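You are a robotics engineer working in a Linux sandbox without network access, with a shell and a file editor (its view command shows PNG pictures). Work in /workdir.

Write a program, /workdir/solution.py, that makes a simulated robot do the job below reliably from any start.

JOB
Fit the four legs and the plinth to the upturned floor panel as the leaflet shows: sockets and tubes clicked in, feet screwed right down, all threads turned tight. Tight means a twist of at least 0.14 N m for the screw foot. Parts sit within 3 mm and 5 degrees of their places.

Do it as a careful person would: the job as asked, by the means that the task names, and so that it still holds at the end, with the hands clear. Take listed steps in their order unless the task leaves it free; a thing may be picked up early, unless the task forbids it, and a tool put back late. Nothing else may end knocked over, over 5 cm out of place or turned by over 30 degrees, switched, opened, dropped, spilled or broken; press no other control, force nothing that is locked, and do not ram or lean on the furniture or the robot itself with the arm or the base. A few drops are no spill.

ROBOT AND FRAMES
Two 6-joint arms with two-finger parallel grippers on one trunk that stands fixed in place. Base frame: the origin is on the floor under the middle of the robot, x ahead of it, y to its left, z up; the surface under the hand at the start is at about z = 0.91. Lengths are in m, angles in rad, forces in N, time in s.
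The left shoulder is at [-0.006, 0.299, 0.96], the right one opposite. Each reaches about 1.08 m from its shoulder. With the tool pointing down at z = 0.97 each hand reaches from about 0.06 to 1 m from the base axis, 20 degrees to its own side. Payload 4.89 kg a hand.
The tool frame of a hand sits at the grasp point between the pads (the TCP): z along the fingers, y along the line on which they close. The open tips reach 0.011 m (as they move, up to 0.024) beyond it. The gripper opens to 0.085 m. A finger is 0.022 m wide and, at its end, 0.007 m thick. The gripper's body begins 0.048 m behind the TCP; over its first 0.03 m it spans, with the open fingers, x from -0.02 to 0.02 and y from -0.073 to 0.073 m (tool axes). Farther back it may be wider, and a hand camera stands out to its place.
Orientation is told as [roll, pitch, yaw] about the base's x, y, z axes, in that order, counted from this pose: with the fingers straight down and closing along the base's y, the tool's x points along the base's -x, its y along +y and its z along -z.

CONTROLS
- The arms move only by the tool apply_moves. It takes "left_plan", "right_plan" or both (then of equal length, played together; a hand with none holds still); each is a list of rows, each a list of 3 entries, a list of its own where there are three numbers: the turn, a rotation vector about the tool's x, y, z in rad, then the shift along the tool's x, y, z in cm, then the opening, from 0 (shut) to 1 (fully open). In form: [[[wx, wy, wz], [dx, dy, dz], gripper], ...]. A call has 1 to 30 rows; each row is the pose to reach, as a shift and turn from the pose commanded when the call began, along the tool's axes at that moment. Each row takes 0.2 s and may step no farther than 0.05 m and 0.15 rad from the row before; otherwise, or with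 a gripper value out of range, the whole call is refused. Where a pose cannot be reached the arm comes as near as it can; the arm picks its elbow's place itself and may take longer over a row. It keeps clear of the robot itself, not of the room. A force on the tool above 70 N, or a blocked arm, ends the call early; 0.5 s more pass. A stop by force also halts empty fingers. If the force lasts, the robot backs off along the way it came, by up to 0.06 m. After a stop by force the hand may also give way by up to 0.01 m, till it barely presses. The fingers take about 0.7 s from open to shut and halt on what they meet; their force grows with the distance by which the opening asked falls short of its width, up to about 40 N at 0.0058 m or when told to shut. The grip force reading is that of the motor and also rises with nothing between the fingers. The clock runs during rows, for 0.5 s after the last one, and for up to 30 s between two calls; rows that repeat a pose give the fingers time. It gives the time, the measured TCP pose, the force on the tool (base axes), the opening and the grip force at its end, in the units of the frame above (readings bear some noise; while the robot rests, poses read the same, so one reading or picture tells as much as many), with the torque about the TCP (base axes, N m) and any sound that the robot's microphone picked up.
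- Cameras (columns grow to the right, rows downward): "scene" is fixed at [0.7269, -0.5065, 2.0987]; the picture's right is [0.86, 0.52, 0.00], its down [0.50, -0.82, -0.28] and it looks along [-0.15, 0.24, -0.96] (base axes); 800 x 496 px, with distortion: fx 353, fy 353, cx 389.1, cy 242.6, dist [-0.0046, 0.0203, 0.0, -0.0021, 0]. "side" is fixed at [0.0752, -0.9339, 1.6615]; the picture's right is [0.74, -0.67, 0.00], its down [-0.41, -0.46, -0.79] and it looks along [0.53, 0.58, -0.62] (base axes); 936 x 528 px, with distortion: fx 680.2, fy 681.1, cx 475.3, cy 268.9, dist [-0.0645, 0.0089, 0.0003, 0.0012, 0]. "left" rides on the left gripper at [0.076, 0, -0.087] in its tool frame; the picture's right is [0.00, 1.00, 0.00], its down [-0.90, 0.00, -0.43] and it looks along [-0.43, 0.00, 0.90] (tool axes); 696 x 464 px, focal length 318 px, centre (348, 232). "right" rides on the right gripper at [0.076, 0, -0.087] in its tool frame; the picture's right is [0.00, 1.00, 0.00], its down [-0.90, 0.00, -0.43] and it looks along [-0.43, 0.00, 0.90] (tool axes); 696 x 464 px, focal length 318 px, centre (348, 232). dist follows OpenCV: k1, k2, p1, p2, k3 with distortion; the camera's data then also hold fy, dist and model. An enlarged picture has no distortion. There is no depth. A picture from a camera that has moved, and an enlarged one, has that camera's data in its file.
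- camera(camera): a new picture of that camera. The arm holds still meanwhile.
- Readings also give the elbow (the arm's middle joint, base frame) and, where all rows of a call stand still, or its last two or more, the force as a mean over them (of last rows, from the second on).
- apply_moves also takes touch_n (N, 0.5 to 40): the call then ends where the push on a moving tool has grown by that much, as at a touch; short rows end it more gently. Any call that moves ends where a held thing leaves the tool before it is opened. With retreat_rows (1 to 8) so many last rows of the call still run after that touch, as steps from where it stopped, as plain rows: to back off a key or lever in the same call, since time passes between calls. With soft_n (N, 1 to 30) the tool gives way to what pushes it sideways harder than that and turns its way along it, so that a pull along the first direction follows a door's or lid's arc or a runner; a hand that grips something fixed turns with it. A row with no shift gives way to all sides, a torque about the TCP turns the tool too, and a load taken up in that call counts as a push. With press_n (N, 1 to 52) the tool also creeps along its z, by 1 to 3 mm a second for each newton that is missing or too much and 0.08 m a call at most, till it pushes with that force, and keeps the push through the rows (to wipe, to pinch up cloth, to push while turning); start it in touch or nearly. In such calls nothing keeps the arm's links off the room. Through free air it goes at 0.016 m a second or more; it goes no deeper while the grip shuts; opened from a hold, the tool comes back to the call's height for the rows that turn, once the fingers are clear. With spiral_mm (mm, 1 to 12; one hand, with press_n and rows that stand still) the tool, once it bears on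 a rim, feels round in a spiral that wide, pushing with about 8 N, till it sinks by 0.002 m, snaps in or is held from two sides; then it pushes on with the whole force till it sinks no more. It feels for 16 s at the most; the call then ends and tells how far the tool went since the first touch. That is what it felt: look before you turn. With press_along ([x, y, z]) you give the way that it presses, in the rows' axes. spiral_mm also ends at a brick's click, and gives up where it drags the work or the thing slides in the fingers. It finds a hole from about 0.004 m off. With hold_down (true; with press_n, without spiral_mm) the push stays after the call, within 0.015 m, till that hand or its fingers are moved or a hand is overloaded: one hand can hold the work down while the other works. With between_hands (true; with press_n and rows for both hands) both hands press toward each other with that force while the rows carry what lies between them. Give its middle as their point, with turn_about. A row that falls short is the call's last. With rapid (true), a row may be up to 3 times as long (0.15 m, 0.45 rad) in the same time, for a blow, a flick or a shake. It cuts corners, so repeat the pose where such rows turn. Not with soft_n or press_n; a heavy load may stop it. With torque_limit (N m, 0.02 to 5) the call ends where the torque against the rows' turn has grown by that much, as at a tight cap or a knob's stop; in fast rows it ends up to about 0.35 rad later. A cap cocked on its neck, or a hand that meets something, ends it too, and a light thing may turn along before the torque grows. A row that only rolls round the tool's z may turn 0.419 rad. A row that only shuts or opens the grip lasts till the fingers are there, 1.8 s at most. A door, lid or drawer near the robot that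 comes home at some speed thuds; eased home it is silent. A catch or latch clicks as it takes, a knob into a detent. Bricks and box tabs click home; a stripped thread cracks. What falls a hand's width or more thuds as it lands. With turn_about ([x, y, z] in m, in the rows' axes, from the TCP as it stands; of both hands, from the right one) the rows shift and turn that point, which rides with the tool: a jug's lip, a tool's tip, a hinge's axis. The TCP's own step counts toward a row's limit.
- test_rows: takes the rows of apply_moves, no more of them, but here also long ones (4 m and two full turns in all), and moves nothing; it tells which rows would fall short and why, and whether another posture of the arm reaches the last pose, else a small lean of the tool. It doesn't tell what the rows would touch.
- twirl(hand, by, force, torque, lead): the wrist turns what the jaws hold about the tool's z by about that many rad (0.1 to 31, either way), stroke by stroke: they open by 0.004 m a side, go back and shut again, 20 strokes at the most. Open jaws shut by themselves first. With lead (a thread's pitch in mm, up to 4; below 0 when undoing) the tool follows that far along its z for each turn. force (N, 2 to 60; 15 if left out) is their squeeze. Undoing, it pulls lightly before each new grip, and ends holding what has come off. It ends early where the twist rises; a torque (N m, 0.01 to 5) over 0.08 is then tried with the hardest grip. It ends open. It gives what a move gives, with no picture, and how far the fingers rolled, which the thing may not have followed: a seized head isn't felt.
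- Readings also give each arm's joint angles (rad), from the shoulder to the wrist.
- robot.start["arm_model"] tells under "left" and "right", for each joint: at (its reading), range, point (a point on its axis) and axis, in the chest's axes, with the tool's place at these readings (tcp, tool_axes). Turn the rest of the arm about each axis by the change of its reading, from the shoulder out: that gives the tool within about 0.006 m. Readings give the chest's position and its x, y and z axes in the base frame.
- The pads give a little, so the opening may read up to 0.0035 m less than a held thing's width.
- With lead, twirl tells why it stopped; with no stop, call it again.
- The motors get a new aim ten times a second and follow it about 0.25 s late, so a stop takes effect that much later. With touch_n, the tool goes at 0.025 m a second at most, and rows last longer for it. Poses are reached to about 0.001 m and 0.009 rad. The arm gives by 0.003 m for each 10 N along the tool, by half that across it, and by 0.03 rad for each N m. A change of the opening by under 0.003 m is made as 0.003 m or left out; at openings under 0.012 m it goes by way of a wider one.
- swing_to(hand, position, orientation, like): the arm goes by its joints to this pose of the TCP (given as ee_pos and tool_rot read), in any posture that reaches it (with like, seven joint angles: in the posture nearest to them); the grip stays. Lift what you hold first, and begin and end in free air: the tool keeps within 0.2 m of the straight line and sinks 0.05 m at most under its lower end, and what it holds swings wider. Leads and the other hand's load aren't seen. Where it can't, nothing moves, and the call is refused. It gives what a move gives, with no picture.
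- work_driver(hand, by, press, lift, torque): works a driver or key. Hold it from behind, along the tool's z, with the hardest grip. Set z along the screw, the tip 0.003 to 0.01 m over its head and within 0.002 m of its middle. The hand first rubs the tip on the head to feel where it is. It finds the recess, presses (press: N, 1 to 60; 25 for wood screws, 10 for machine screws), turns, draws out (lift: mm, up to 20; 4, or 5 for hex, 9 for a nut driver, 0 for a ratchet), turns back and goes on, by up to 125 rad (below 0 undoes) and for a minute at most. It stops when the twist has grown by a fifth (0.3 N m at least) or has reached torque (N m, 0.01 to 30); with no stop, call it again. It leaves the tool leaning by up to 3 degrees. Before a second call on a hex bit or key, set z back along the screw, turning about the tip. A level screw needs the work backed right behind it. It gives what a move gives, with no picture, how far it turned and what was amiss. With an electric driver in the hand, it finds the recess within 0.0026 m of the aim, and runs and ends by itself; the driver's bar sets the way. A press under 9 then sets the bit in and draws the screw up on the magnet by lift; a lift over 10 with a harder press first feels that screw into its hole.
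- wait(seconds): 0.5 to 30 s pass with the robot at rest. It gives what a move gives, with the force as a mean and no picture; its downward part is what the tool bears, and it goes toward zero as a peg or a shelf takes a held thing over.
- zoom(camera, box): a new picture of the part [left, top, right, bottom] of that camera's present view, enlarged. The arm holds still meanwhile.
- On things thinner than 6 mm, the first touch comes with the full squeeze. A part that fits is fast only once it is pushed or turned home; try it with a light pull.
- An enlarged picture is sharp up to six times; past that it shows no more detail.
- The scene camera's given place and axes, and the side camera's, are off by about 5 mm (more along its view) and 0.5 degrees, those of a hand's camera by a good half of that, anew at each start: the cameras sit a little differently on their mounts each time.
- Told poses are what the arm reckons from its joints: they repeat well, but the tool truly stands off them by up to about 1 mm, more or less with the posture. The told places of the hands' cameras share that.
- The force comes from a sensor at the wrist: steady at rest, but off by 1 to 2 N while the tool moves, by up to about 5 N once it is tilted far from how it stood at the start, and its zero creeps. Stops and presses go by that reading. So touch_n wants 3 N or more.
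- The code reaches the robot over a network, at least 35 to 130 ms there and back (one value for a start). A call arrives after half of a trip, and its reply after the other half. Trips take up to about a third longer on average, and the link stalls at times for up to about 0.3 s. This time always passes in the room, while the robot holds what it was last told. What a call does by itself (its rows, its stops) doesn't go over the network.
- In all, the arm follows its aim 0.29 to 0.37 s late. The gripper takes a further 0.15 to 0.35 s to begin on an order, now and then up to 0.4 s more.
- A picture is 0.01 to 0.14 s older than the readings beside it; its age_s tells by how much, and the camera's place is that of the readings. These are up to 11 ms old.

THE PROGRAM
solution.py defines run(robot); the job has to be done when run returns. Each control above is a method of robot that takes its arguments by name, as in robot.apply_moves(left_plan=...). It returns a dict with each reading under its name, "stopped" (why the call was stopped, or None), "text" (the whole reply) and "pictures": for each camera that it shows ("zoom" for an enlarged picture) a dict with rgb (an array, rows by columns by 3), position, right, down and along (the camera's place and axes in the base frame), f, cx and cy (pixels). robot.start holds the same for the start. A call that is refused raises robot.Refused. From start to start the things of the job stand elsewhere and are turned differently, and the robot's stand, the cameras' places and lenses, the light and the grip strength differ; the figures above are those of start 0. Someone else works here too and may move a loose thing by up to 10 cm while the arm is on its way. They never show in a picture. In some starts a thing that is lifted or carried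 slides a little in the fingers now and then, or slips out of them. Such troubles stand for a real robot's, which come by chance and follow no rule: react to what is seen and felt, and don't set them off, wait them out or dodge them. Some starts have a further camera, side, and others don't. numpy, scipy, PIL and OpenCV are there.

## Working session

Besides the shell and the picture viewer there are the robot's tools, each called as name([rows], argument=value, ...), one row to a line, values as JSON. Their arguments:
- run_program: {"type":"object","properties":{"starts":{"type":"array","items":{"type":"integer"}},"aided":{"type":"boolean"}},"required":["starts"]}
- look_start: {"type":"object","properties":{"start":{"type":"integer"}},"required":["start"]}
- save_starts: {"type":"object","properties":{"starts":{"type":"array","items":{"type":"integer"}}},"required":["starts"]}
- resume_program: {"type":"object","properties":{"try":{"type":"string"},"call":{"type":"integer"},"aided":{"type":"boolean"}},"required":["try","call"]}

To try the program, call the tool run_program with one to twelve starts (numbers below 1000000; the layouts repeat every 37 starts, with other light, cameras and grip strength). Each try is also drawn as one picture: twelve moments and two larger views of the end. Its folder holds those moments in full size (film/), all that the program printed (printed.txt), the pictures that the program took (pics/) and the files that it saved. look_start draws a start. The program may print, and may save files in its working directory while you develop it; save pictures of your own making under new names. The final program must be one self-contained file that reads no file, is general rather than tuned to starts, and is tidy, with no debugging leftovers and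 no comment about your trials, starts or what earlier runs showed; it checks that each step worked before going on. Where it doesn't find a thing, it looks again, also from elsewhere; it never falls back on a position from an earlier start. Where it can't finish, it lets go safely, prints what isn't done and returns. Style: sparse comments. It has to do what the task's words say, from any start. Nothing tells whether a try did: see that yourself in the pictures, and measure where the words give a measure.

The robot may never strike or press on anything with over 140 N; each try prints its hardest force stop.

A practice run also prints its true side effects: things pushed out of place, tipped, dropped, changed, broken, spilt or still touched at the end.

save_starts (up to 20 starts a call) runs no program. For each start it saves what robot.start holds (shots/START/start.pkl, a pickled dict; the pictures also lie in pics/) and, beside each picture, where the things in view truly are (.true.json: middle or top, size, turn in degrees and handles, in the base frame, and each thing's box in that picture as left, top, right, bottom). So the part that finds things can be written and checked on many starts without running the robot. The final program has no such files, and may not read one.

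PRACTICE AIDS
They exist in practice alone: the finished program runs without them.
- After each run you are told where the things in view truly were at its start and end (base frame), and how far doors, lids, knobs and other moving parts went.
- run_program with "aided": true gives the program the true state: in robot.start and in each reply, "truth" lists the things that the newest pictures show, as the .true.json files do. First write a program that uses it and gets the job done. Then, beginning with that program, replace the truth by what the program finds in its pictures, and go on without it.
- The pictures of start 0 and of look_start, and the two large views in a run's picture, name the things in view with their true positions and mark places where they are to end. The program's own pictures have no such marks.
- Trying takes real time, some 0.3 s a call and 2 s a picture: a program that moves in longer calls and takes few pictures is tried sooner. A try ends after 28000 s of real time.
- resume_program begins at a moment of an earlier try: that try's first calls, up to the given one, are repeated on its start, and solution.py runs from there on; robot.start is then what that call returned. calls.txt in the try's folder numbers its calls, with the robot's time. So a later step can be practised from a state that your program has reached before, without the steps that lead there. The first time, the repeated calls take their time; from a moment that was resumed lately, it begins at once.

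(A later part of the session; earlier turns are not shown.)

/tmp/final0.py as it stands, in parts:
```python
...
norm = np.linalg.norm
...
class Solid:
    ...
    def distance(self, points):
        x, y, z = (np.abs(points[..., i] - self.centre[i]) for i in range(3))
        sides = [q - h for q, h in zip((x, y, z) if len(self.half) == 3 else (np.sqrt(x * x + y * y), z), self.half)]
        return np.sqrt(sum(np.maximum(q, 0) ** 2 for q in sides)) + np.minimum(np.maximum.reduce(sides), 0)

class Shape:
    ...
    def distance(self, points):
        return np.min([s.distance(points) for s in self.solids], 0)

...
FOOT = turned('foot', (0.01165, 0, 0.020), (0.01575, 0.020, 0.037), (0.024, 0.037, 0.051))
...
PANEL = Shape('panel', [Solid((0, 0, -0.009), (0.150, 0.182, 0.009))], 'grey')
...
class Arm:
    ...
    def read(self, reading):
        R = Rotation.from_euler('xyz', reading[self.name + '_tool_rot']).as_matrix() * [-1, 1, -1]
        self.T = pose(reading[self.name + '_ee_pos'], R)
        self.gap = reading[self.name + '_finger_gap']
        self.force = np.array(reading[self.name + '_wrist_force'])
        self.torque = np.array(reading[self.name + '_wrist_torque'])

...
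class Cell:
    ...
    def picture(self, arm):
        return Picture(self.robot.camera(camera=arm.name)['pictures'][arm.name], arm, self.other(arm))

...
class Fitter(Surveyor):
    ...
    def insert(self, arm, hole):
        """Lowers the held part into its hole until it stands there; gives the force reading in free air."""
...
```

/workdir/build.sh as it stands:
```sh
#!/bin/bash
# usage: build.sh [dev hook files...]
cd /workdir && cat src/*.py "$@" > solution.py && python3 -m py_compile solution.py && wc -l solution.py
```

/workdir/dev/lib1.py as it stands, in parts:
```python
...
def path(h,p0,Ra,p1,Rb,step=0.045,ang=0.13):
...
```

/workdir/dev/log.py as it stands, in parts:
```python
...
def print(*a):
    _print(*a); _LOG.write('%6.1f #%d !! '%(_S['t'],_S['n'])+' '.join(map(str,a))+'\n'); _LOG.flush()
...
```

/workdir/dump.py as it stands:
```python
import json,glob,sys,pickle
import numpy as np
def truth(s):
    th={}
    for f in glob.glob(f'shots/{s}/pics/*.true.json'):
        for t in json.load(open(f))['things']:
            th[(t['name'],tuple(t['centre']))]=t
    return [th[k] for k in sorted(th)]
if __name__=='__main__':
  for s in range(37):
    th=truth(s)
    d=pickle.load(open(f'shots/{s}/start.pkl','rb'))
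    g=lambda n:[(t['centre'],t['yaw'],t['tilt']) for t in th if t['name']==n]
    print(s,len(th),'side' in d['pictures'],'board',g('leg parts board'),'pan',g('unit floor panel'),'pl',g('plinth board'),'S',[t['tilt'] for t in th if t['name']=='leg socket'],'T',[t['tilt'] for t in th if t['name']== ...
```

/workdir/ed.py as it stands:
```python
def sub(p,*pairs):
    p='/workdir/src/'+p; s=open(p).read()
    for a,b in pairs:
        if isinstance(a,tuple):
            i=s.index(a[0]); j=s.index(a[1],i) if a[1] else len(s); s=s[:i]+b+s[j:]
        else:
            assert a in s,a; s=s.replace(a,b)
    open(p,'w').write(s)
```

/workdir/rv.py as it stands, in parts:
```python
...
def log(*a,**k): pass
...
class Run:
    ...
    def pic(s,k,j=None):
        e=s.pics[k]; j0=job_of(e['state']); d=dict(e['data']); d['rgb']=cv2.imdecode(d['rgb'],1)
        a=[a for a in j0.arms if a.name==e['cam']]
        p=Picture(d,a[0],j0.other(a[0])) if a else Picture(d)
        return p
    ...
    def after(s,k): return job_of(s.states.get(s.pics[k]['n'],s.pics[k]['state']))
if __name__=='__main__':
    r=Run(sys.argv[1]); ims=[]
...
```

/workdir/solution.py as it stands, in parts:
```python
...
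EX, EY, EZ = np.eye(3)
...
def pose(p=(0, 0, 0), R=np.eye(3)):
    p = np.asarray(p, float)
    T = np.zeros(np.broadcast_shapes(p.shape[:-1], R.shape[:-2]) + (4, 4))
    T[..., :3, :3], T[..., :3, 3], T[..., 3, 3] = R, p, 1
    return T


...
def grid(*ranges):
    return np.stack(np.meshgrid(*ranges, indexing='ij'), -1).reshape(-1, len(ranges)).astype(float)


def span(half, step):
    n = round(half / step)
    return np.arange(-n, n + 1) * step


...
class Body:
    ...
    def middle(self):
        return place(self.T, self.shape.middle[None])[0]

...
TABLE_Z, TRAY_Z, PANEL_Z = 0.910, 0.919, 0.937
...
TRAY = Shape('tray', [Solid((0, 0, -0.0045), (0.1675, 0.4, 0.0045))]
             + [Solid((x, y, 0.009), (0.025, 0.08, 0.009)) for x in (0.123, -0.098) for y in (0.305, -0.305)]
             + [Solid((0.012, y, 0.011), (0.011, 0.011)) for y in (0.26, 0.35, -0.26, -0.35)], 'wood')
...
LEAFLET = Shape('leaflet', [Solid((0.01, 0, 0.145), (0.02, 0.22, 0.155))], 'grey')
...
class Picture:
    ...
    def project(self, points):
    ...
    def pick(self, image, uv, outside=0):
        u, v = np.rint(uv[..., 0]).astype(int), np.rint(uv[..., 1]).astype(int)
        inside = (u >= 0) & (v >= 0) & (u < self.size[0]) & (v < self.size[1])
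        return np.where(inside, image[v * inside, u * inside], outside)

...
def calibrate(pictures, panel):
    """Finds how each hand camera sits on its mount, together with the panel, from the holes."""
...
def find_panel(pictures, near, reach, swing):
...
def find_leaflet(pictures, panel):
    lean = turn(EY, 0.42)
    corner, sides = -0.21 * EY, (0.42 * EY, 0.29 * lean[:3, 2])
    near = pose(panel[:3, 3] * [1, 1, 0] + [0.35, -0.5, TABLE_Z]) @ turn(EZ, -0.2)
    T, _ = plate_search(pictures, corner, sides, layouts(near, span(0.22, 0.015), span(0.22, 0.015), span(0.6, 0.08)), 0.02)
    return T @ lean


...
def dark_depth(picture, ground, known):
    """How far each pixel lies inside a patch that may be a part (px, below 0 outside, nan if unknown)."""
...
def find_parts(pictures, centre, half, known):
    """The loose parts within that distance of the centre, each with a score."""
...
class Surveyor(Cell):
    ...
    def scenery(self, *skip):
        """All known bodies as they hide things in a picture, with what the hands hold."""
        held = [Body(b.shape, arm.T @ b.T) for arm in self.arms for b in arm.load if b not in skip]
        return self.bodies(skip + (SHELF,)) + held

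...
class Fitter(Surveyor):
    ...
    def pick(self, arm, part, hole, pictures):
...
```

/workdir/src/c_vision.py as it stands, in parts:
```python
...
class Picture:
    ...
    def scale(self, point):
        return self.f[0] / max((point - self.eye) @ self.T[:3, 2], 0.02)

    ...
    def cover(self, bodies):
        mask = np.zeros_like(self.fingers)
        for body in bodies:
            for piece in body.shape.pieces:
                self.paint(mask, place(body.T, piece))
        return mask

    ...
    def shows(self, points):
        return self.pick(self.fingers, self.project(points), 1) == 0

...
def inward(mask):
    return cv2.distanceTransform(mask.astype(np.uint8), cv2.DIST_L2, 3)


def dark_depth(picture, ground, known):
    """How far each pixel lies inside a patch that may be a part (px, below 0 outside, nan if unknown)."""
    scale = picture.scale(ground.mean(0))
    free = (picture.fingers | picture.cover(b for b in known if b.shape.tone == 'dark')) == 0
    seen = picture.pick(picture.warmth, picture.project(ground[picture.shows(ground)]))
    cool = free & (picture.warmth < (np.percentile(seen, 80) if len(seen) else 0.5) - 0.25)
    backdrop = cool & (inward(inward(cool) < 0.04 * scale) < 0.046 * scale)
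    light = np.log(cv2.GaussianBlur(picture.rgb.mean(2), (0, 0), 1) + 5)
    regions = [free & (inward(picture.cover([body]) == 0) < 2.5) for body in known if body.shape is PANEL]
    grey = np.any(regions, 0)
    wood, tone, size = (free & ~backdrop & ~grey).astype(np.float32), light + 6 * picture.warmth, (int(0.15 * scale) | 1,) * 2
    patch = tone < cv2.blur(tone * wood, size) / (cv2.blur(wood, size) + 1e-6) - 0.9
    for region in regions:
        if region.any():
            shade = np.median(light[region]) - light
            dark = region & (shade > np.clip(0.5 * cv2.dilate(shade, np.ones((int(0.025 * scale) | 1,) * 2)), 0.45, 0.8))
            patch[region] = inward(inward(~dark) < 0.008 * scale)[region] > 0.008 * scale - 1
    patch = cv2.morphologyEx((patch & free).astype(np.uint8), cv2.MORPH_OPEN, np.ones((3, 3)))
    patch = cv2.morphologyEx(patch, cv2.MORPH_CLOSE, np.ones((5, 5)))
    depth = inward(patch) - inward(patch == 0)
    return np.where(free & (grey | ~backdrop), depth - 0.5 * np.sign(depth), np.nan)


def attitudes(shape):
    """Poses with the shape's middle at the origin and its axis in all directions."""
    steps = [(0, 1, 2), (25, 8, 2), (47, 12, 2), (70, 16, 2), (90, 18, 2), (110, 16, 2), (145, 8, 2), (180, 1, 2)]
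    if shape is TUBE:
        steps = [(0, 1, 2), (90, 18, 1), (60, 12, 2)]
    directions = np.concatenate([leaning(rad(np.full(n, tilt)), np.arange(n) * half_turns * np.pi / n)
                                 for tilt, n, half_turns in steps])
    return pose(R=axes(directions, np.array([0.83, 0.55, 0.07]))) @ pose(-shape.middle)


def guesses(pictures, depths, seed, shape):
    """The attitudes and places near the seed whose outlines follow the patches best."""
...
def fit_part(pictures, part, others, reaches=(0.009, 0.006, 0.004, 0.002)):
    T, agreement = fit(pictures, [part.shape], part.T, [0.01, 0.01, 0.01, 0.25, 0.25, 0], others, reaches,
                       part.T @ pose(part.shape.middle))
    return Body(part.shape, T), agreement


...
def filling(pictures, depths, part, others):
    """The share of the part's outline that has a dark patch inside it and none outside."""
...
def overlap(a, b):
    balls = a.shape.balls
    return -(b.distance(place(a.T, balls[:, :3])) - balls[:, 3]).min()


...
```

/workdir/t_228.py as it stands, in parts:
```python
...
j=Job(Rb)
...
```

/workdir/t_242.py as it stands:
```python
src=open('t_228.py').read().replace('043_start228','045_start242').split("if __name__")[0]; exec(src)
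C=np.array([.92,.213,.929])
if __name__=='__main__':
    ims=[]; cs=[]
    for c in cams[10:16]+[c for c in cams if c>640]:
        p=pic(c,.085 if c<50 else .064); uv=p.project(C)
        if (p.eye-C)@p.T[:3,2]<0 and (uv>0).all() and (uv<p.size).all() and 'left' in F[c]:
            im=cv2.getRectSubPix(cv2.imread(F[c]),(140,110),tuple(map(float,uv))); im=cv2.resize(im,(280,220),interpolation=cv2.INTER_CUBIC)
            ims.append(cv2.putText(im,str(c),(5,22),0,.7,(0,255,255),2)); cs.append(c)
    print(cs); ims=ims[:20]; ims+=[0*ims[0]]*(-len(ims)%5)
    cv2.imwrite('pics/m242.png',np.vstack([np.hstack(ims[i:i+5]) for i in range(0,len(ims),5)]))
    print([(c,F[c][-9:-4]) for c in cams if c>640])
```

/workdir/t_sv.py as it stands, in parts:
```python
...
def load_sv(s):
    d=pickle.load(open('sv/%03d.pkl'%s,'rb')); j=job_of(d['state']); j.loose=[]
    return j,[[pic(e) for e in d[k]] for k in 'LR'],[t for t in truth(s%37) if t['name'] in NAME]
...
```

```bash
cd /workdir && cat rv.py | head -30; ./build.sh dev/log.py && cp solution.py /tmp/devsol.py && grep -n "solution" rv.py dump.py; cat > t_242b.py <<'E'
from t_242 import *
ps=[pic(c,.085) for c in cams[2:10]]
panel,_=find_panel(ps,pose((.73,-.148,PANEL_Z)),.03,.1); panel,ag=calibrate(ps,panel); j.panel=panel; print(panel[:3,3],ag)
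j.furniture[LEAFLET]=Body(LEAFLET,find_leaflet([pic(cams[0]),pic(cams[1])],panel))
P=[pic(c,.085) for c in (24,26,28,31)]
j.furniture[TRAY]=Body(TRAY,pose((.73,-.148,TRAY_Z)))
centre=panel[:3,3]+.38*EY; half=(.28,.21)
ground = centre * [1, 1, 0] + grid(span(half[0], 0.004), span(half[1], 0.004), [TRAY_Z])
if __name__=='__main__':
    ims=[]
    for p in P:
        d=dark_depth(p,ground[::7],j.scenery())
        v=np.zeros(p.rgb.shape,np.uint8); v[np.isnan(d)]=(255,0,0); v[d>0]=(255,255,255)
        uv=p.project(C); print(uv, p.pick(p.rgb[...,0],uv),p.pick(p.rgb[...,1],uv),p.pick(p.rgb[...,2],uv),p.pick(p.warmth,uv), p.pick(d,uv))
        w=np.clip(p.warmth*200+50,0,255).astype(np.uint8)
        row=np.hstack([p.rgb[...,::-1].astype(np.uint8),np.dstack([w]*3),v])
        ims.append(cv2.resize(row,None,fx=.7,fy=.7))
    cv2.imwrite('pics/m242b.png',np.vstack(ims))
    for s,b in find_parts(P,centre,half,j.scenery()): print(round(s,2),b.shape.name,b.middle.round(3))
E
python3 t_242b.py; cp bak/final_044.py solution.py
```

```text
# view logged pictures with the model drawn in:  rv.py run pic pic ...   (state at the next call is drawn)
from off import *
import sys
def stream(f):
    f=open(f,'rb'); out=[]
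    while True:
        try: out.append(pickle.load(f))
        except EOFError: return out
ALL={s.name:s for s in PARTS+(TRAY,LEAFLET,STAND,SHELF.shape,UNSEEN.shape)}
def log(*a,**k): pass
class Rb:
    start={'pictures':{}}
for n,y in (('left',.56),('right',-.56)):
    Rb.start.update({n+'_tool_rot':[0,0,0],n+'_ee_pos':[.36,y,1.26],n+'_finger_gap':.085,n+'_wrist_force':[0,0,0],n+'_wrist_torque':[0,0,0]})
def mk(l):
    out=[]
    for n,T,sc in l: b=Body(ALL[n],T); b.score=sc; out.append(b)
    return out
def job_of(d):
    j=Job(Rb); j.panel,j.plinth,j.plinth_fitted=d['panel'],d['plinth'],d['plinth_fitted']; j.furniture={b.shape:b for b in [SHELF]+mk(d['furniture'][1:])}; j.loose=mk(d['loose'])
    j.fitted={ALL[n]:h for n,h in d['fitted'].items()}; j.secured={(ALL[n],h) for n,h in d['secured']}
    for a,e in zip(j.arms,d['arms']): a.lens,a.opening,a.width,a.load,a.T,a.gap=e['lens'],e['opening'],e['width'],mk(e['load']),e['T'],e['gap']
    return j
class Run:
    def __init__(s,name):
        s.dir=glob.glob('/workdir/runs/'+name+'*')[0] if not glob.glob('/workdir/runs/'+name) else '/workdir/runs/'+name
        s.pics={p['pic']:p for p in stream(s.dir+'/pics.pkl')}; s.states={d['n']:d for d in stream(s.dir+'/states.pkl')}
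    def pic(s,k,j=None):
        e=s.pics[k]; j0=job_of(e['state']); d=dict(e['data']); d['rgb']=cv2.imdecode(d['rgb'],1)
        a=[a for a in j0.arms if a.name==e['cam']]
2327 solution.py
[ 0.72914952 -0.14840687  0.937     ] 0.9845814977973568
[460.2713866  155.86883115] 83.0 64.0 57.0 0.37501955 1.8243
[513.80544553 150.7445409 ] 100.0 83.0 75.0 0.2709527 0.45499998
[523.08208526  45.06895041] 109.0 88.0 80.0 0.29010725 1.41
[183.99530834 171.90969626] 166.0 134.0 111.0 0.36755228 -3.6079001
1.78 socket [0.659 0.268 0.931]
1.77 foot [0.768 0.23  0.944]
1.76 tube [0.698 0.175 0.936]
1.7 socket [0.676 0.084 0.94 ]
1.57 tube [0.808 0.122 0.936]
0.24 tube [0.986 0.013 0.945]
0.15 tube [0.526 0.201 0.915]
-0.12 tube [1.013 0.12  0.949]
0.31 foot [0.524 0.147 0.929]
0.24 socket [0.951 0.036 0.965]
-0.35 tube [0.975 0.04  0.906]
0.24 socket [0.985 0.088 0.94 ]
```

View /workdir/pics/m242b.png

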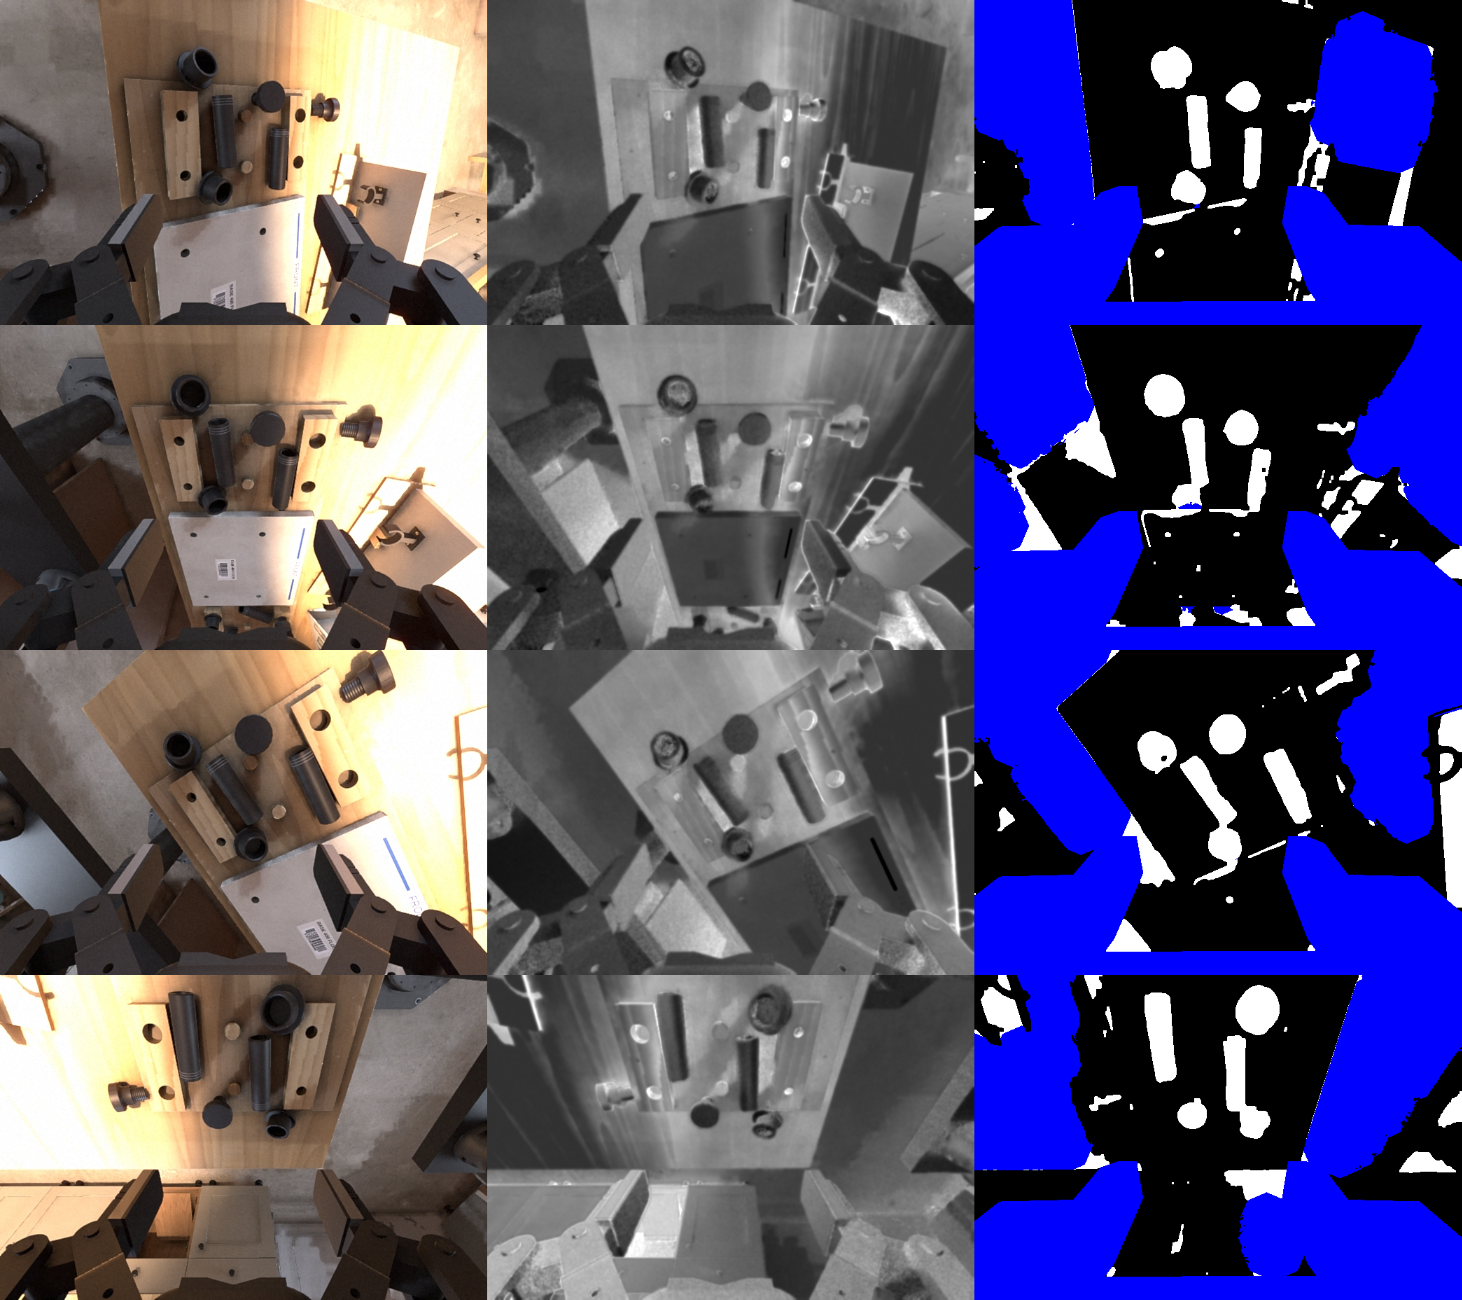

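```bash
cd /workdir && head -5 off.py; grep -E 'MISS|off|EXTRA' /tmp/sv2.txt; ./build.sh dev/log.py; cat > t_gl.py <<'E'
from t_sv import *
def crop(p,C,d):
    uv=p.project(C); v=np.zeros(p.rgb.shape,np.uint8); v[np.isnan(d)]=(255,0,0); v[d>0]=(255,255,255)
    w=np.clip(p.warmth*200+50,0,255).astype(np.uint8)
    return np.vstack([cv2.getRectSubPix(im,(130,100),tuple(map(float,uv))) for im in (p.rgb[...,::-1].astype(np.uint8),v)])
rows=[]
for s in (121,129,179):
    j,sides,tr=load_sv(s)
    line=[l for l in open('/tmp/sv2.txt') if l.startswith(f'{s} ')][0]
    C=np.array(eval(line.split('MISS foot')[1].split(']')[0]+']'))
    k=int(C[1]<j.panel[1,3]); centre=j.panel[:3,3]+.38*(1-2*k)*EY
    ground = centre * [1, 1, 0] + grid(span(.28, 0.004), span(.21, 0.004), [TRAY_Z])
    rows.append(np.hstack([crop(p,C,dark_depth(p,ground[::7],j.scenery())) for p in sides[k]]))
cv2.imwrite('pics/mgl.png',cv2.resize(np.vstack(rows),None,fx=1.6,fy=1.6))
E
python3 t_gl.py; cp bak/final_044.py solution.py
```

```text
# offline helpers: load src, collected data
import glob,pickle,time,numpy as np,cv2
def log(*a,**k): pass
for f in sorted(glob.glob('/workdir/src/*.py')): exec(compile(open(f).read(),f,'exec'),globals())
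from mont import mont
11 32s min1.6 off socket[0.637, -0.42, 0.94] t0>socket e9 t156 s1.5 off foot[0.916, -0.313, 0.945] t0>foot e10 t29 s1.6
48 20s min1.5 off socket[0.637, -0.42, 0.94] t0>socket e6 t153 s1.4 off foot[0.916, -0.313, 0.945] t0>foot e3 t8 s1.6
62 14s min1.5 off foot[0.797, 0.343, 0.945] t0>foot e7 t23 s1.7
85 33s min1.5 off socket[0.637, -0.42, 0.94] t0>socket e4 t157 s1.5
121 27s min1.2 MISS foot[0.88, 0.365, 0.929] t71
122 30s min1.5 off foot[0.916, -0.313, 0.945] t0>foot e3 t8 s1.6
129 44s min1.5 MISS foot[0.774, -0.376, 0.929] t71
132 22s min1.4 off socket[0.592, -0.391, 0.947] t0>socket e3 t149 s1.5
179 18s min1.2 MISS foot[0.824, -0.304, 0.929] t71
2327 solution.py
```

View /workdir/pics/mgl.png

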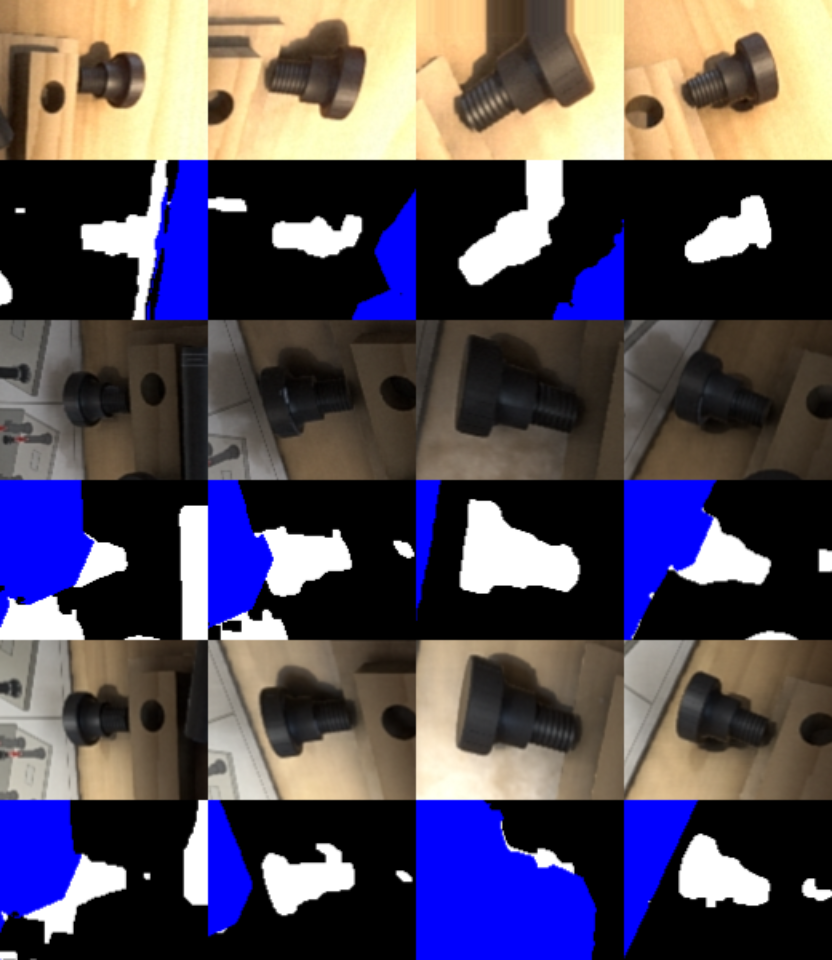

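```bash
cd /workdir && cat > /tmp/e1.py <<'E'
import sys; sys.path.insert(0,'/workdir')
from ed import sub
sub('c_vision.py',
("""    cool = free & (picture.warmth < (np.percentile(seen, 80) if len(seen) else 0.5) - 0.25)
""","""    glare = cv2.GaussianBlur(picture.rgb[..., 0], (0, 0), 1) > 240
    cool = free & ~glare & (picture.warmth < (np.percentile(seen, 80) if len(seen) else 0.5) - 0.25)
"""),
("""    wood, tone, size = (free & ~backdrop & ~grey).astype(np.float32), light + 6 * picture.warmth, (int(0.15 * scale) | 1,) * 2
    patch = tone < cv2.blur(tone * wood, size) / (cv2.blur(wood, size) + 1e-6) - 0.9
""","""    wood, tone, size = (free & ~backdrop & ~grey).astype(np.float32), light + 6 * picture.warmth, (int(0.15 * scale) | 1,) * 2
    usual_tone, usual_light, glaring = (cv2.blur(a * wood, size) / (cv2.blur(wood, size) + 1e-6) for a in (tone, light, glare))
    patch = ~glare & (tone < usual_tone - 0.9) | (glaring > 0.2) & (light < usual_light - 0.35)
"""))
E
python3 /tmp/e1.py; python3 t_242b.py; python3 t_gl.py; python3 t_sv.py 121
```

```text
[ 0.72914952 -0.14840687  0.937     ] 0.9845814977973568
[460.2713866  155.86883115] 83.0 64.0 57.0 0.37501955 10.96
[513.80544553 150.7445409 ] 100.0 83.0 75.0 0.2709527 13.193
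[523.08208526  45.06895041] 109.0 88.0 80.0 0.29010725 16.69
[183.99530834 171.90969626] 166.0 134.0 111.0 0.36755228 14.78
1.78 socket [0.659 0.268 0.931]
1.76 tube [0.698 0.175 0.936]
1.74 foot [0.768 0.23  0.944]
1.7 socket [0.676 0.084 0.94 ]
1.49 tube [0.808 0.122 0.936]
1.25 foot [0.919 0.213 0.928]
0.15 tube [0.526 0.201 0.915]
0.31 foot [0.524 0.147 0.929]
121 29s min1.3
```

View /workdir/pics/m242b.png

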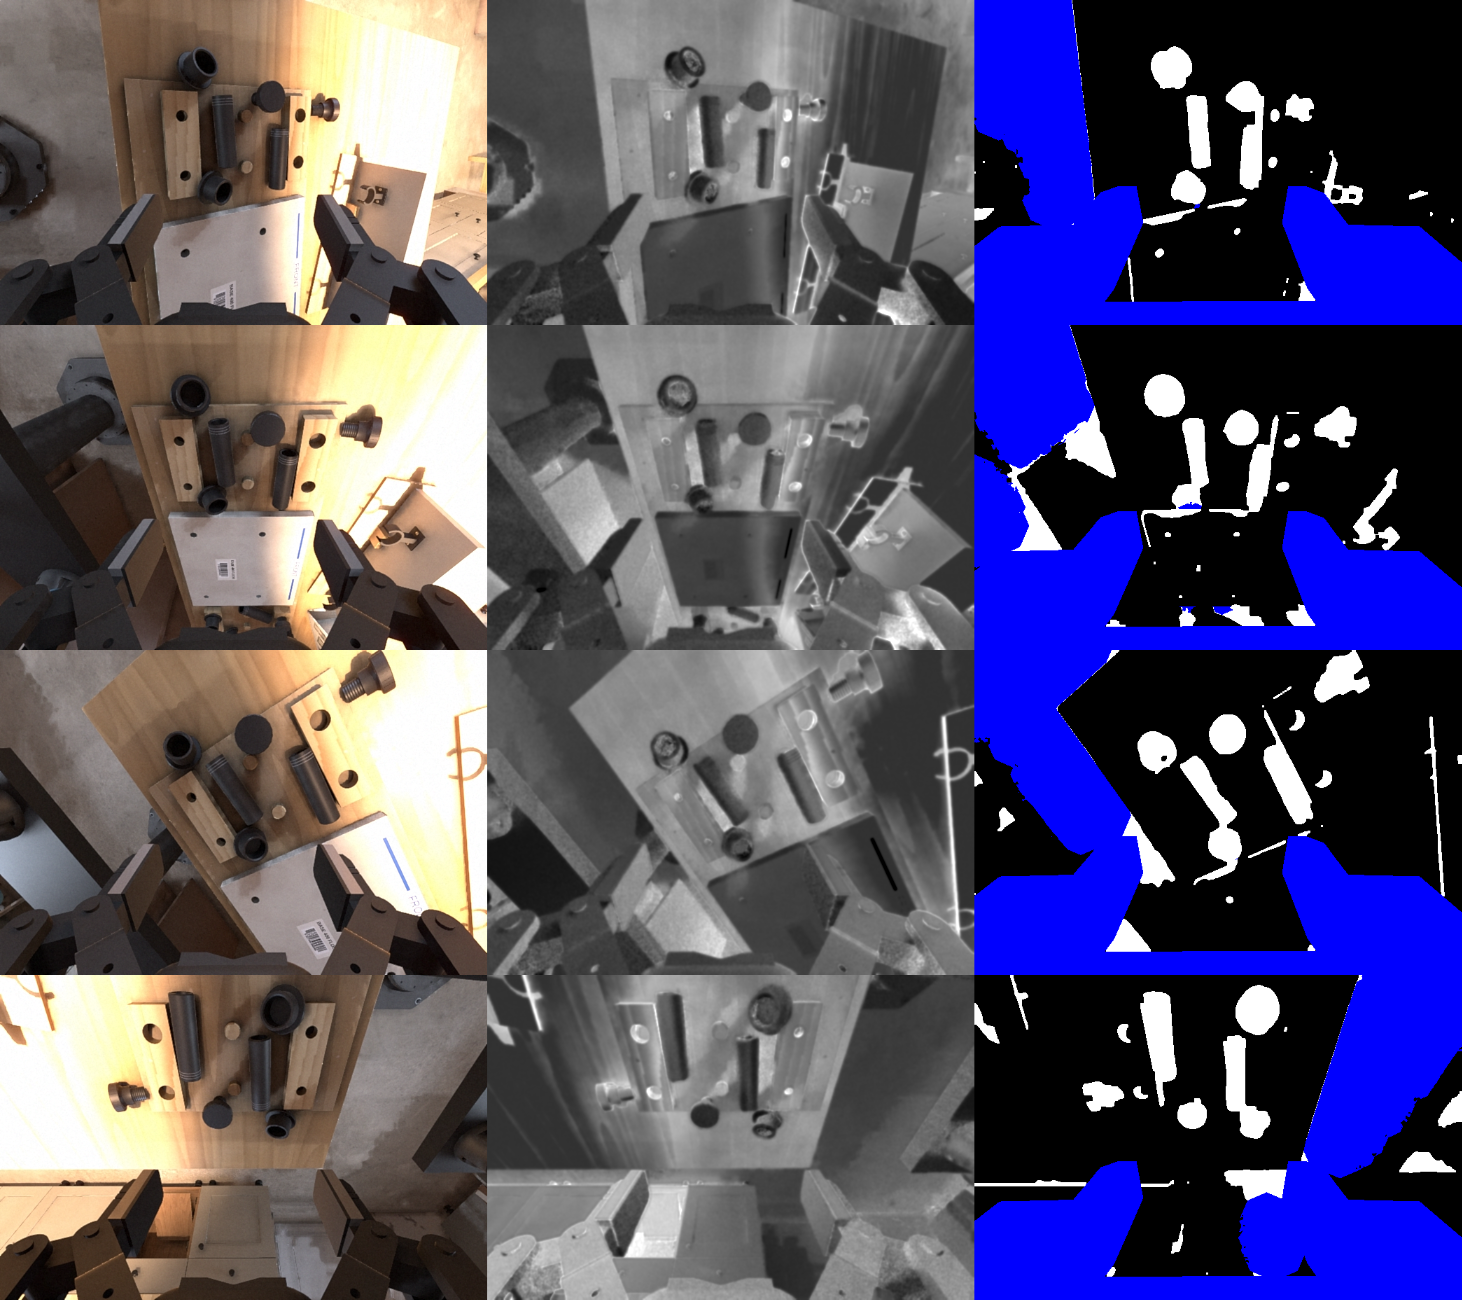

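```bash
cd /workdir && cat > t_242c.py <<'E'
from t_242b import *
G=find_parts.__globals__
src0=open('src/c_vision.py').read()
a=src0.index('def dark_depth'); b=src0.index('def attitudes')
for th in (.35,.45,.55,.65):
    exec(src0[a:b].replace('usual_light - 0.35',f'usual_light - {th}'),G)
    r=find_parts(P,centre,half,j.scenery())
    print(th,[(round(s,2),b.shape.name[0]) for s,b in r])
    f=[b for s,b in r if norm(b.middle-C)<.02]
    if f: print('   ',(1e3*(f[0].middle-C)).round(1),np.degrees(np.arccos(f[0].T[2,2])).round(),round(fit_part(P,f[0],j.scenery())[1],2))
E
python3 t_242c.py & cat > t_lf.py <<'E'
from t_sv import *
for s in (129,179):
    j,sides,tr=load_sv(s)
    line=[l for l in open('/tmp/sv2.txt') if l.startswith(f'{s} ')][0]
    C=np.array(eval(line.split('MISS foot')[1].split(']')[0]+']'))
    k=int(C[1]<j.panel[1,3]); centre=j.panel[:3,3]+.38*(1-2*k)*EY; P=sides[k]; known=j.scenery()
    ground = centre * [1, 1, 0] + grid(span(.28, 0.004), span(.21, 0.004), [TRAY_Z])
    depths=[dark_depth(p,ground[::7],known) for p in P]
    print(s,C,[round(float(p.pick(d,p.project(C),np.nan)/p.scale(centre)),4) for p,d in zip(P,depths)],'leaflet dist',j.furniture[LEAFLET].distance(C[None]))
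    g=sorted(guesses(P,depths,C,FOOT),key=lambda g:g[0])[:3]
    for c,sh,T in g:
        b,ag=fit_part(P,Body(sh,T),known); print('  ',round(c,4),(1e3*(b.middle-C)).round(),round(ag,2),round(filling(P,depths,b,known),2),[ (o.shape.name,round(overlap(b,o),4)) for o in known if overlap(b,o)>0])
    print([(round(sc,2),b.shape.name[0],b.middle.round(2).tolist()) for sc,b in find_parts(P,centre,(.28,.21),known)])
E
python3 t_lf.py; wait
```

```text
129 [ 0.774 -0.376  0.929] [0.0101, 0.011, 0.0168, 0.0138] leaflet dist [0.05312024]
   0.0026 [13. -1.  1.] 0.42 0.11 []
   0.0026 [ 8. -1. 14.] 0.32 0.13 []
   0.0028 [ 0. -1. -1.] 0.77 0.72 []
[(np.float64(1.78), 's', [0.45, -0.45, 0.93]), (np.float64(1.75), 't', [0.58, -0.43, 0.93]), (np.float64(1.65), 's', [0.43, -0.33, 0.94]), (np.float64(1.63), 'f', [0.7, -0.3, 0.95]), (np.float64(1.5), 't', [0.66, -0.36, 0.94]), (np.float64(0.36), 's', [0.79, -0.38, 0.94]), (np.float64(0.38), 'f', [0.83, -0.32, 0.97]), (np.float64(0.18), 's', [0.82, -0.35, 0.95])]
179 [ 0.824 -0.304  0.929] [0.0096, 0.0107, 0.0152, 0.0129] leaflet dist [0.05377014]
   0.0031 [ 1. -1. -1.] 0.73 0.51 []
   0.0032 [16. -0.  4.] 0.38 0.16 []
   0.0033 [10. -0.  0.] 0.49 0.16 []
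[(np.float64(1.82), 's', [0.54, -0.3, 0.95]), (np.float64(1.78), 'f', [0.62, -0.32, 0.94]), (np.float64(1.73), 's', [0.58, -0.23, 0.94]), (np.float64(1.67), 't', [0.68, -0.22, 0.94]), (np.float64(1.58), 't', [0.7, -0.34, 0.94]), (np.float64(0.52), 'f', [0.84, -0.31, 0.94])]
[ 0.72914952 -0.14840687  0.937     ] 0.9845814977973568
0.35 [(np.float64(1.78), 's'), (np.float64(1.76), 't'), (np.float64(1.74), 'f'), (np.float64(1.7), 's'), (np.float64(1.49), 't'), (np.float64(1.25), 'f'), (np.float64(0.15), 't'), (np.float64(0.31), 'f')]
    [-0.7 -0.3 -0.9] 69.0 0.72
0.45 [(np.float64(1.78), 's'), (np.float64(1.74), 'f'), (np.float64(1.76), 't'), (np.float64(1.7), 's'), (np.float64(1.47), 't'), (np.float64(1.22), 'f'), (np.float64(0.15), 't'), (np.float64(0.31), 'f')]
    [-0.7 -0.3 -0.9] 69.0 0.72
0.55 [(np.float64(1.78), 's'), (np.float64(1.74), 'f'), (np.float64(1.76), 't'), (np.float64(1.7), 's'), (np.float64(1.42), 't'), (np.float64(1.2), 'f'), (np.float64(0.15), 't'), (np.float64(0.31), 'f')]
    [-0.5 -0.3 -1. ] 69.0 0.71
0.65 [(np.float64(1.78), 's'), (np.float64(1.74), 'f'), (np.float64(1.76), 't'), (np.float64(1.7), 's'), (np.float64(1.42), 't'), (np.float64(0.15), 't'), (np.float64(0.31), 'f')]
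```

```bash
cd /workdir && cp src/c_vision.py /tmp/c_glare.py && cat > /tmp/e2.py <<'E'
s=open('/workdir/src/c_vision.py').read()
a=s.index('def dark_depth'); b=s.index('def attitudes')
new='''def opened(mask, radius):
    """The mask without its parts that are narrower than a disc of that radius."""
    return inward(inward(mask) < radius) < radius + 1


def dark_depth(picture, ground, known):
    """How far each pixel lies inside a patch that may be a part (px, below 0 outside, nan if unknown)."""
    def usual(image, region):
        region, size = region.astype(np.float32), (int(0.15 * scale) | 1,) * 2
        return cv2.blur(image * region, size) / (cv2.blur(region, size) + 1e-6)

    scale = picture.scale(ground.mean(0))
    free = (picture.fingers | picture.cover(b for b in known if b.shape.tone == 'dark')) == 0
    light = np.log(cv2.GaussianBlur(picture.rgb.mean(2), (0, 0), 1) + 5)
    glare = cv2.GaussianBlur(picture.rgb[..., 0], (0, 0), 1) > 240
    seen = picture.pick(picture.warmth, picture.project(ground[picture.shows(ground)]))
    cool = free & ~glare & (picture.warmth < (np.percentile(seen, 80) if len(seen) else 0.5) - 0.25)
    backdrop = cool & (inward(inward(cool) < 0.04 * scale) < 0.046 * scale)
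    backdrop &= ~opened(light < usual(light, backdrop) - 0.6, 0.008 * scale)
    regions = [free & (inward(picture.cover([body]) == 0) < 2.5) for body in known if body.shape is PANEL]
    grey = np.any(regions, 0)
    wood, tone = free & ~backdrop & ~grey, light + 6 * picture.warmth
    patch = ~glare & (tone < usual(tone, wood) - 0.9) | (usual(glare, wood) > 0.2) & (light < usual(light, wood) - 0.4)
    for region in regions:
        if region.any():
            shade = np.median(light[region]) - light
            dark = region & (shade > np.clip(0.5 * cv2.dilate(shade, np.ones((int(0.025 * scale) | 1,) * 2)), 0.45, 0.8))
            patch[region] = inward(inward(~dark) < 0.008 * scale)[region] > 0.008 * scale - 1
    patch = cv2.morphologyEx((patch & free).astype(np.uint8), cv2.MORPH_OPEN, np.ones((3, 3)))
    patch = cv2.morphologyEx(patch, cv2.MORPH_CLOSE, np.ones((5, 5)))
    depth = inward(patch) - inward(patch == 0)
    return np.where(free & (grey | ~backdrop), depth - 0.5 * np.sign(depth), np.nan)


'''
open('/workdir/src/c_vision.py','w').write(s[:a]+new+s[b:])
E
python3 /tmp/e2.py; python3 t_gl.py; python3 t_sv.py 129 121 & python3 t_sv.py 179; python3 t_242b.py; wait
```

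```text
179 17s min1.2 MISS foot[0.824, -0.304, 0.929] t71
[ 0.72914952 -0.14840687  0.937     ] 0.9845814977973568
[460.2713866  155.86883115] 83.0 64.0 57.0 0.37501955 10.96
[513.80544553 150.7445409 ] 100.0 83.0 75.0 0.2709527 12.7787
[523.08208526  45.06895041] 109.0 88.0 80.0 0.29010725 16.69
[183.99530834 171.90969626] 166.0 134.0 111.0 0.36755228 14.78
1.78 socket [0.659 0.268 0.931]
1.74 foot [0.768 0.23  0.944]
1.76 tube [0.698 0.175 0.936]
1.71 socket [0.676 0.084 0.94 ]
1.48 tube [0.808 0.122 0.936]
1.23 foot [0.919 0.213 0.928]
0.15 tube [0.526 0.201 0.915]
0.31 foot [0.524 0.147 0.929]
129 41s min1.5 MISS foot[0.774, -0.376, 0.929] t71
121 23s min1.3
```

View /workdir/pics/mgl.png

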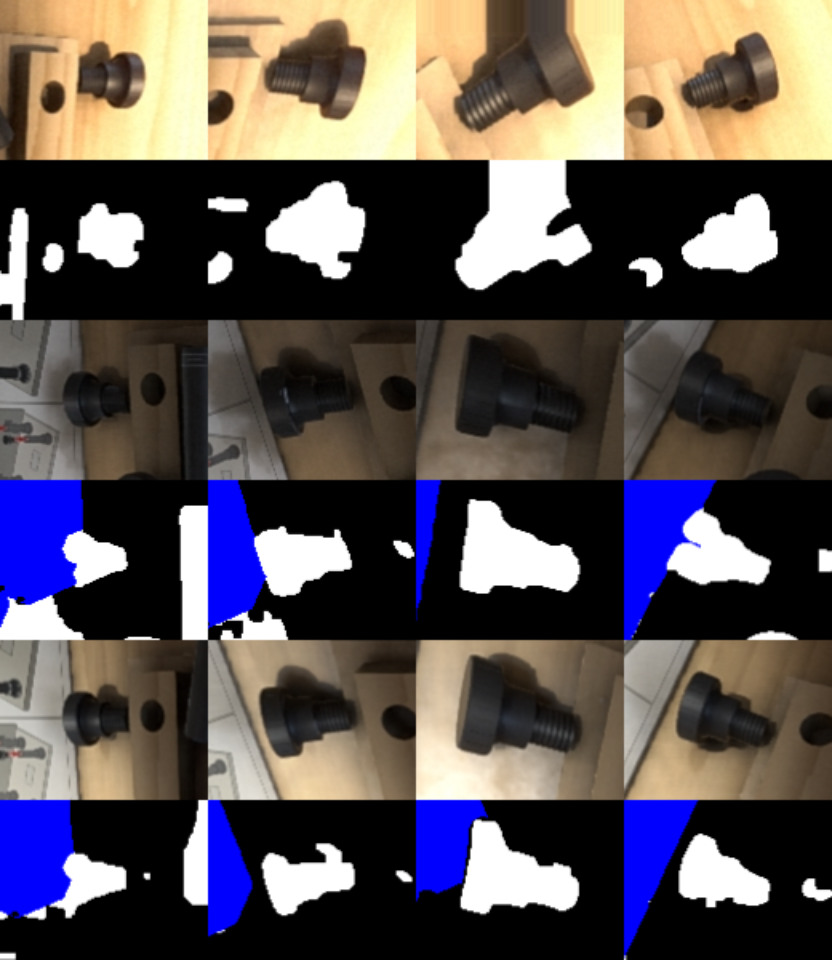

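```bash
cd /workdir && cat > t_lf.py <<'E'
from t_sv import *
G=find_parts.__globals__; _f=fit_part; _g=guesses
for s in map(int,sys.argv[1:]):
    j,sides,tr=load_sv(s)
    line=[l for l in open('/tmp/sv2.txt') if l.startswith(f'{s} ')][0]
    C=np.array(eval(line.split('MISS foot')[1].split(']')[0]+']'))
    k=int(C[1]<j.panel[1,3]); centre=j.panel[:3,3]+.38*(1-2*k)*EY; P=sides[k]; known=j.scenery()
    def f(p,b,o,*a):
        r=_f(p,b,o,*a)
        if norm(b.middle-C)<.035 and not a and n[0]<16: n[0]+=1; print('  fit',b.shape.name,(1e3*(b.middle-C)).round(),b.T[:3,2].round(1),'>',(1e3*(r[0].middle-C)).round(),r[0].T[:3,2].round(1),round(r[1],2))
        return r
    def g(p,d,seed,sh):
        r=_g(p,d,seed,sh)
        if norm(seed-C)<.04 and sh is FOOT: print(' seed',(1e3*(seed-C)).round(),[(round(c*1e4),T[:3,2].round(1).tolist()) for c,_,T in sorted(r,key=lambda g:g[0])[:6]])
        return r
    n=[0]; G['fit_part']=f; G['guesses']=g
    print(s); find_parts(P,centre,(.28,.21),known)
E
python3 t_lf.py 129 > /tmp/l1 & python3 t_lf.py 179; wait; cat /tmp/l1
```

```text
179
 seed [13.  0.  8.] [(28, [0.9, 0.0, 0.3]), (29, [-0.7, 0.7, -0.3]), (30, [-0.8, 0.6, 0.0]), (30, [1.0, 0.0, 0.0]), (30, [0.4, -0.6, 0.7]), (31, [0.6, -0.4, 0.7])]
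 seed [-7.  0. -4.] [(33, [0.9, 0.0, 0.3]), (33, [0.7, 0.0, 0.7]), (33, [1.0, 0.0, 0.0]), (38, [0.3, -0.3, 0.9]), (40, [0.3, 0.3, 0.9]), (40, [0.4, 0.0, 0.9])]
  fit foot [18.  0.  1.] [0.9 0.  0.3] > [19.  2. -1.] [ 0.8 -0.1  0.5] 0.35
  fit foot [ 20. -14.  12.] [-0.7  0.7 -0.3] > [ 21. -10.  11.] [-0.7  0.7 -0.3] 0.36
  fit socket [28. -3. 17.] [-0.5 -0.9  0. ] > [27. -2. 20.] [-0.6 -0.8  0.1] 0.3
  fit socket [28. -2.  9.] [-0.2  1.   0. ] > [29. -2.  7.] [-0.2  1.  -0.1] 0.28
  fit socket [23.  0.  8.] [-0.  -0.9 -0.3] > [22.  2.  0.] [ 0.1 -1.  -0.2] 0.4
  fit foot [14.  0. 17.] [ 0.3 -0.3  0.9] > [12.  1. 13.] [ 0.4 -0.1  0.9] 0.32
  fit socket [-6. -5. 17.] [ 0.2 -1.   0. ] > [-3. -4. 13.] [ 0.3 -0.9 -0.2] 0.4
  fit tube [-32.  -5.   5.] [1. 0. 0.] > [-36.  -4.   5.] [1.  0.  0.1] 0.31
  fit tube [-33.   1.   5.] [1.  0.2 0. ] > [-35.  -0.   5.] [1.  0.1 0.1] 0.36
129
 seed [14. -1.  8.] [(25, [0.9, 0.0, 0.3]), (26, [0.7, 0.0, 0.7]), (27, [-0.9, -0.4, -0.3]), (27, [-0.7, 0.7, -0.3]), (27, [-0.4, 0.4, -0.8]), (27, [-0.8, 0.6, 0.0])]
 seed [-6. -1. -4.] [(26, [0.7, 0.0, 0.7]), (28, [1.0, 0.0, 0.0]), (29, [0.9, 0.0, 0.3]), (34, [0.6, -0.4, 0.7]), (34, [0.9, 0.0, -0.3]), (34, [0.4, 0.0, 0.9])]
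  fit socket [29.  1.  9.] [-0.2 -1.   0. ] > [28.  0. 11.] [-0.2 -1.   0.1] 0.29
  fit foot [14. -1.  1.] [0.9 0.  0.3] > [13. -1.  1.] [ 1.  -0.1  0.3] 0.42
  fit socket [29. -3.  9.] [-0.2  1.   0. ] > [27. -2. 11.] [-0.1  1.   0.2] 0.27
  fit foot [28.  5. 12.] [-0.9 -0.4 -0.3] > [26.  5. 10.] [-0.9 -0.4 -0.3] 0.33
  fit foot [ 24. -12.  12.] [-0.7  0.7 -0.3] > [ 22. -10.   8.] [-0.6  0.7 -0.4] 0.39
  fit socket [29. -1. 19.] [-0.6  0.  -0.8] > [27. -3. 26.] [-0.4 -0.  -0.9] 0.29
  fit socket [23. -5.  8.] [-0.4 -0.9 -0.3] > [25.  0.  6.] [-0.3 -0.9 -0.3] 0.3
  fit socket [ 8. -1. 11.] [ 0.7 -0.7  0.3] > [14.  1.  2.] [ 0.7 -0.6  0.3] 0.32
  fit foot [ 7. -9. 15.] [ 0.6 -0.4  0.7] > [ 6. -5. 11.] [ 0.7 -0.3  0.7] 0.33
  fit socket [12. -2. 26.] [ 0.5 -0.9  0. ] > [14.  0. 21.] [ 0.5 -0.9  0. ] 0.27
  fit tube [-32.  -1.  -3.] [1.  0.2 0. ] > [-33.  -3.   1.] [1.  0.2 0.2] 0.36
  fit tube [-31.   9.  -3.] [1. 0. 0.] > [-32.   7.  -5.] [1.  0.  0.3] 0.36
  fit foot [ 22. -10.   8.] [-0.6  0.7 -0.4] > [ 21. -10.   7.] [-0.6  0.7 -0.3] 0.4
  fit socket [ 22. -10.   8.] [0. 0. 1.] > [18. -5. 11.] [-0.1 -0.2  1. ] 0.27
  fit socket [ 22. -10.   8.] [0.4 0.  0.9] > [18. -5. 11.] [ 0.4 -0.   0.9] 0.22
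  fit socket [ 22. -10.   8.] [0.3 0.3 0.9] > [20. -4.  9.] [0.4 0.3 0.9] 0.25
```

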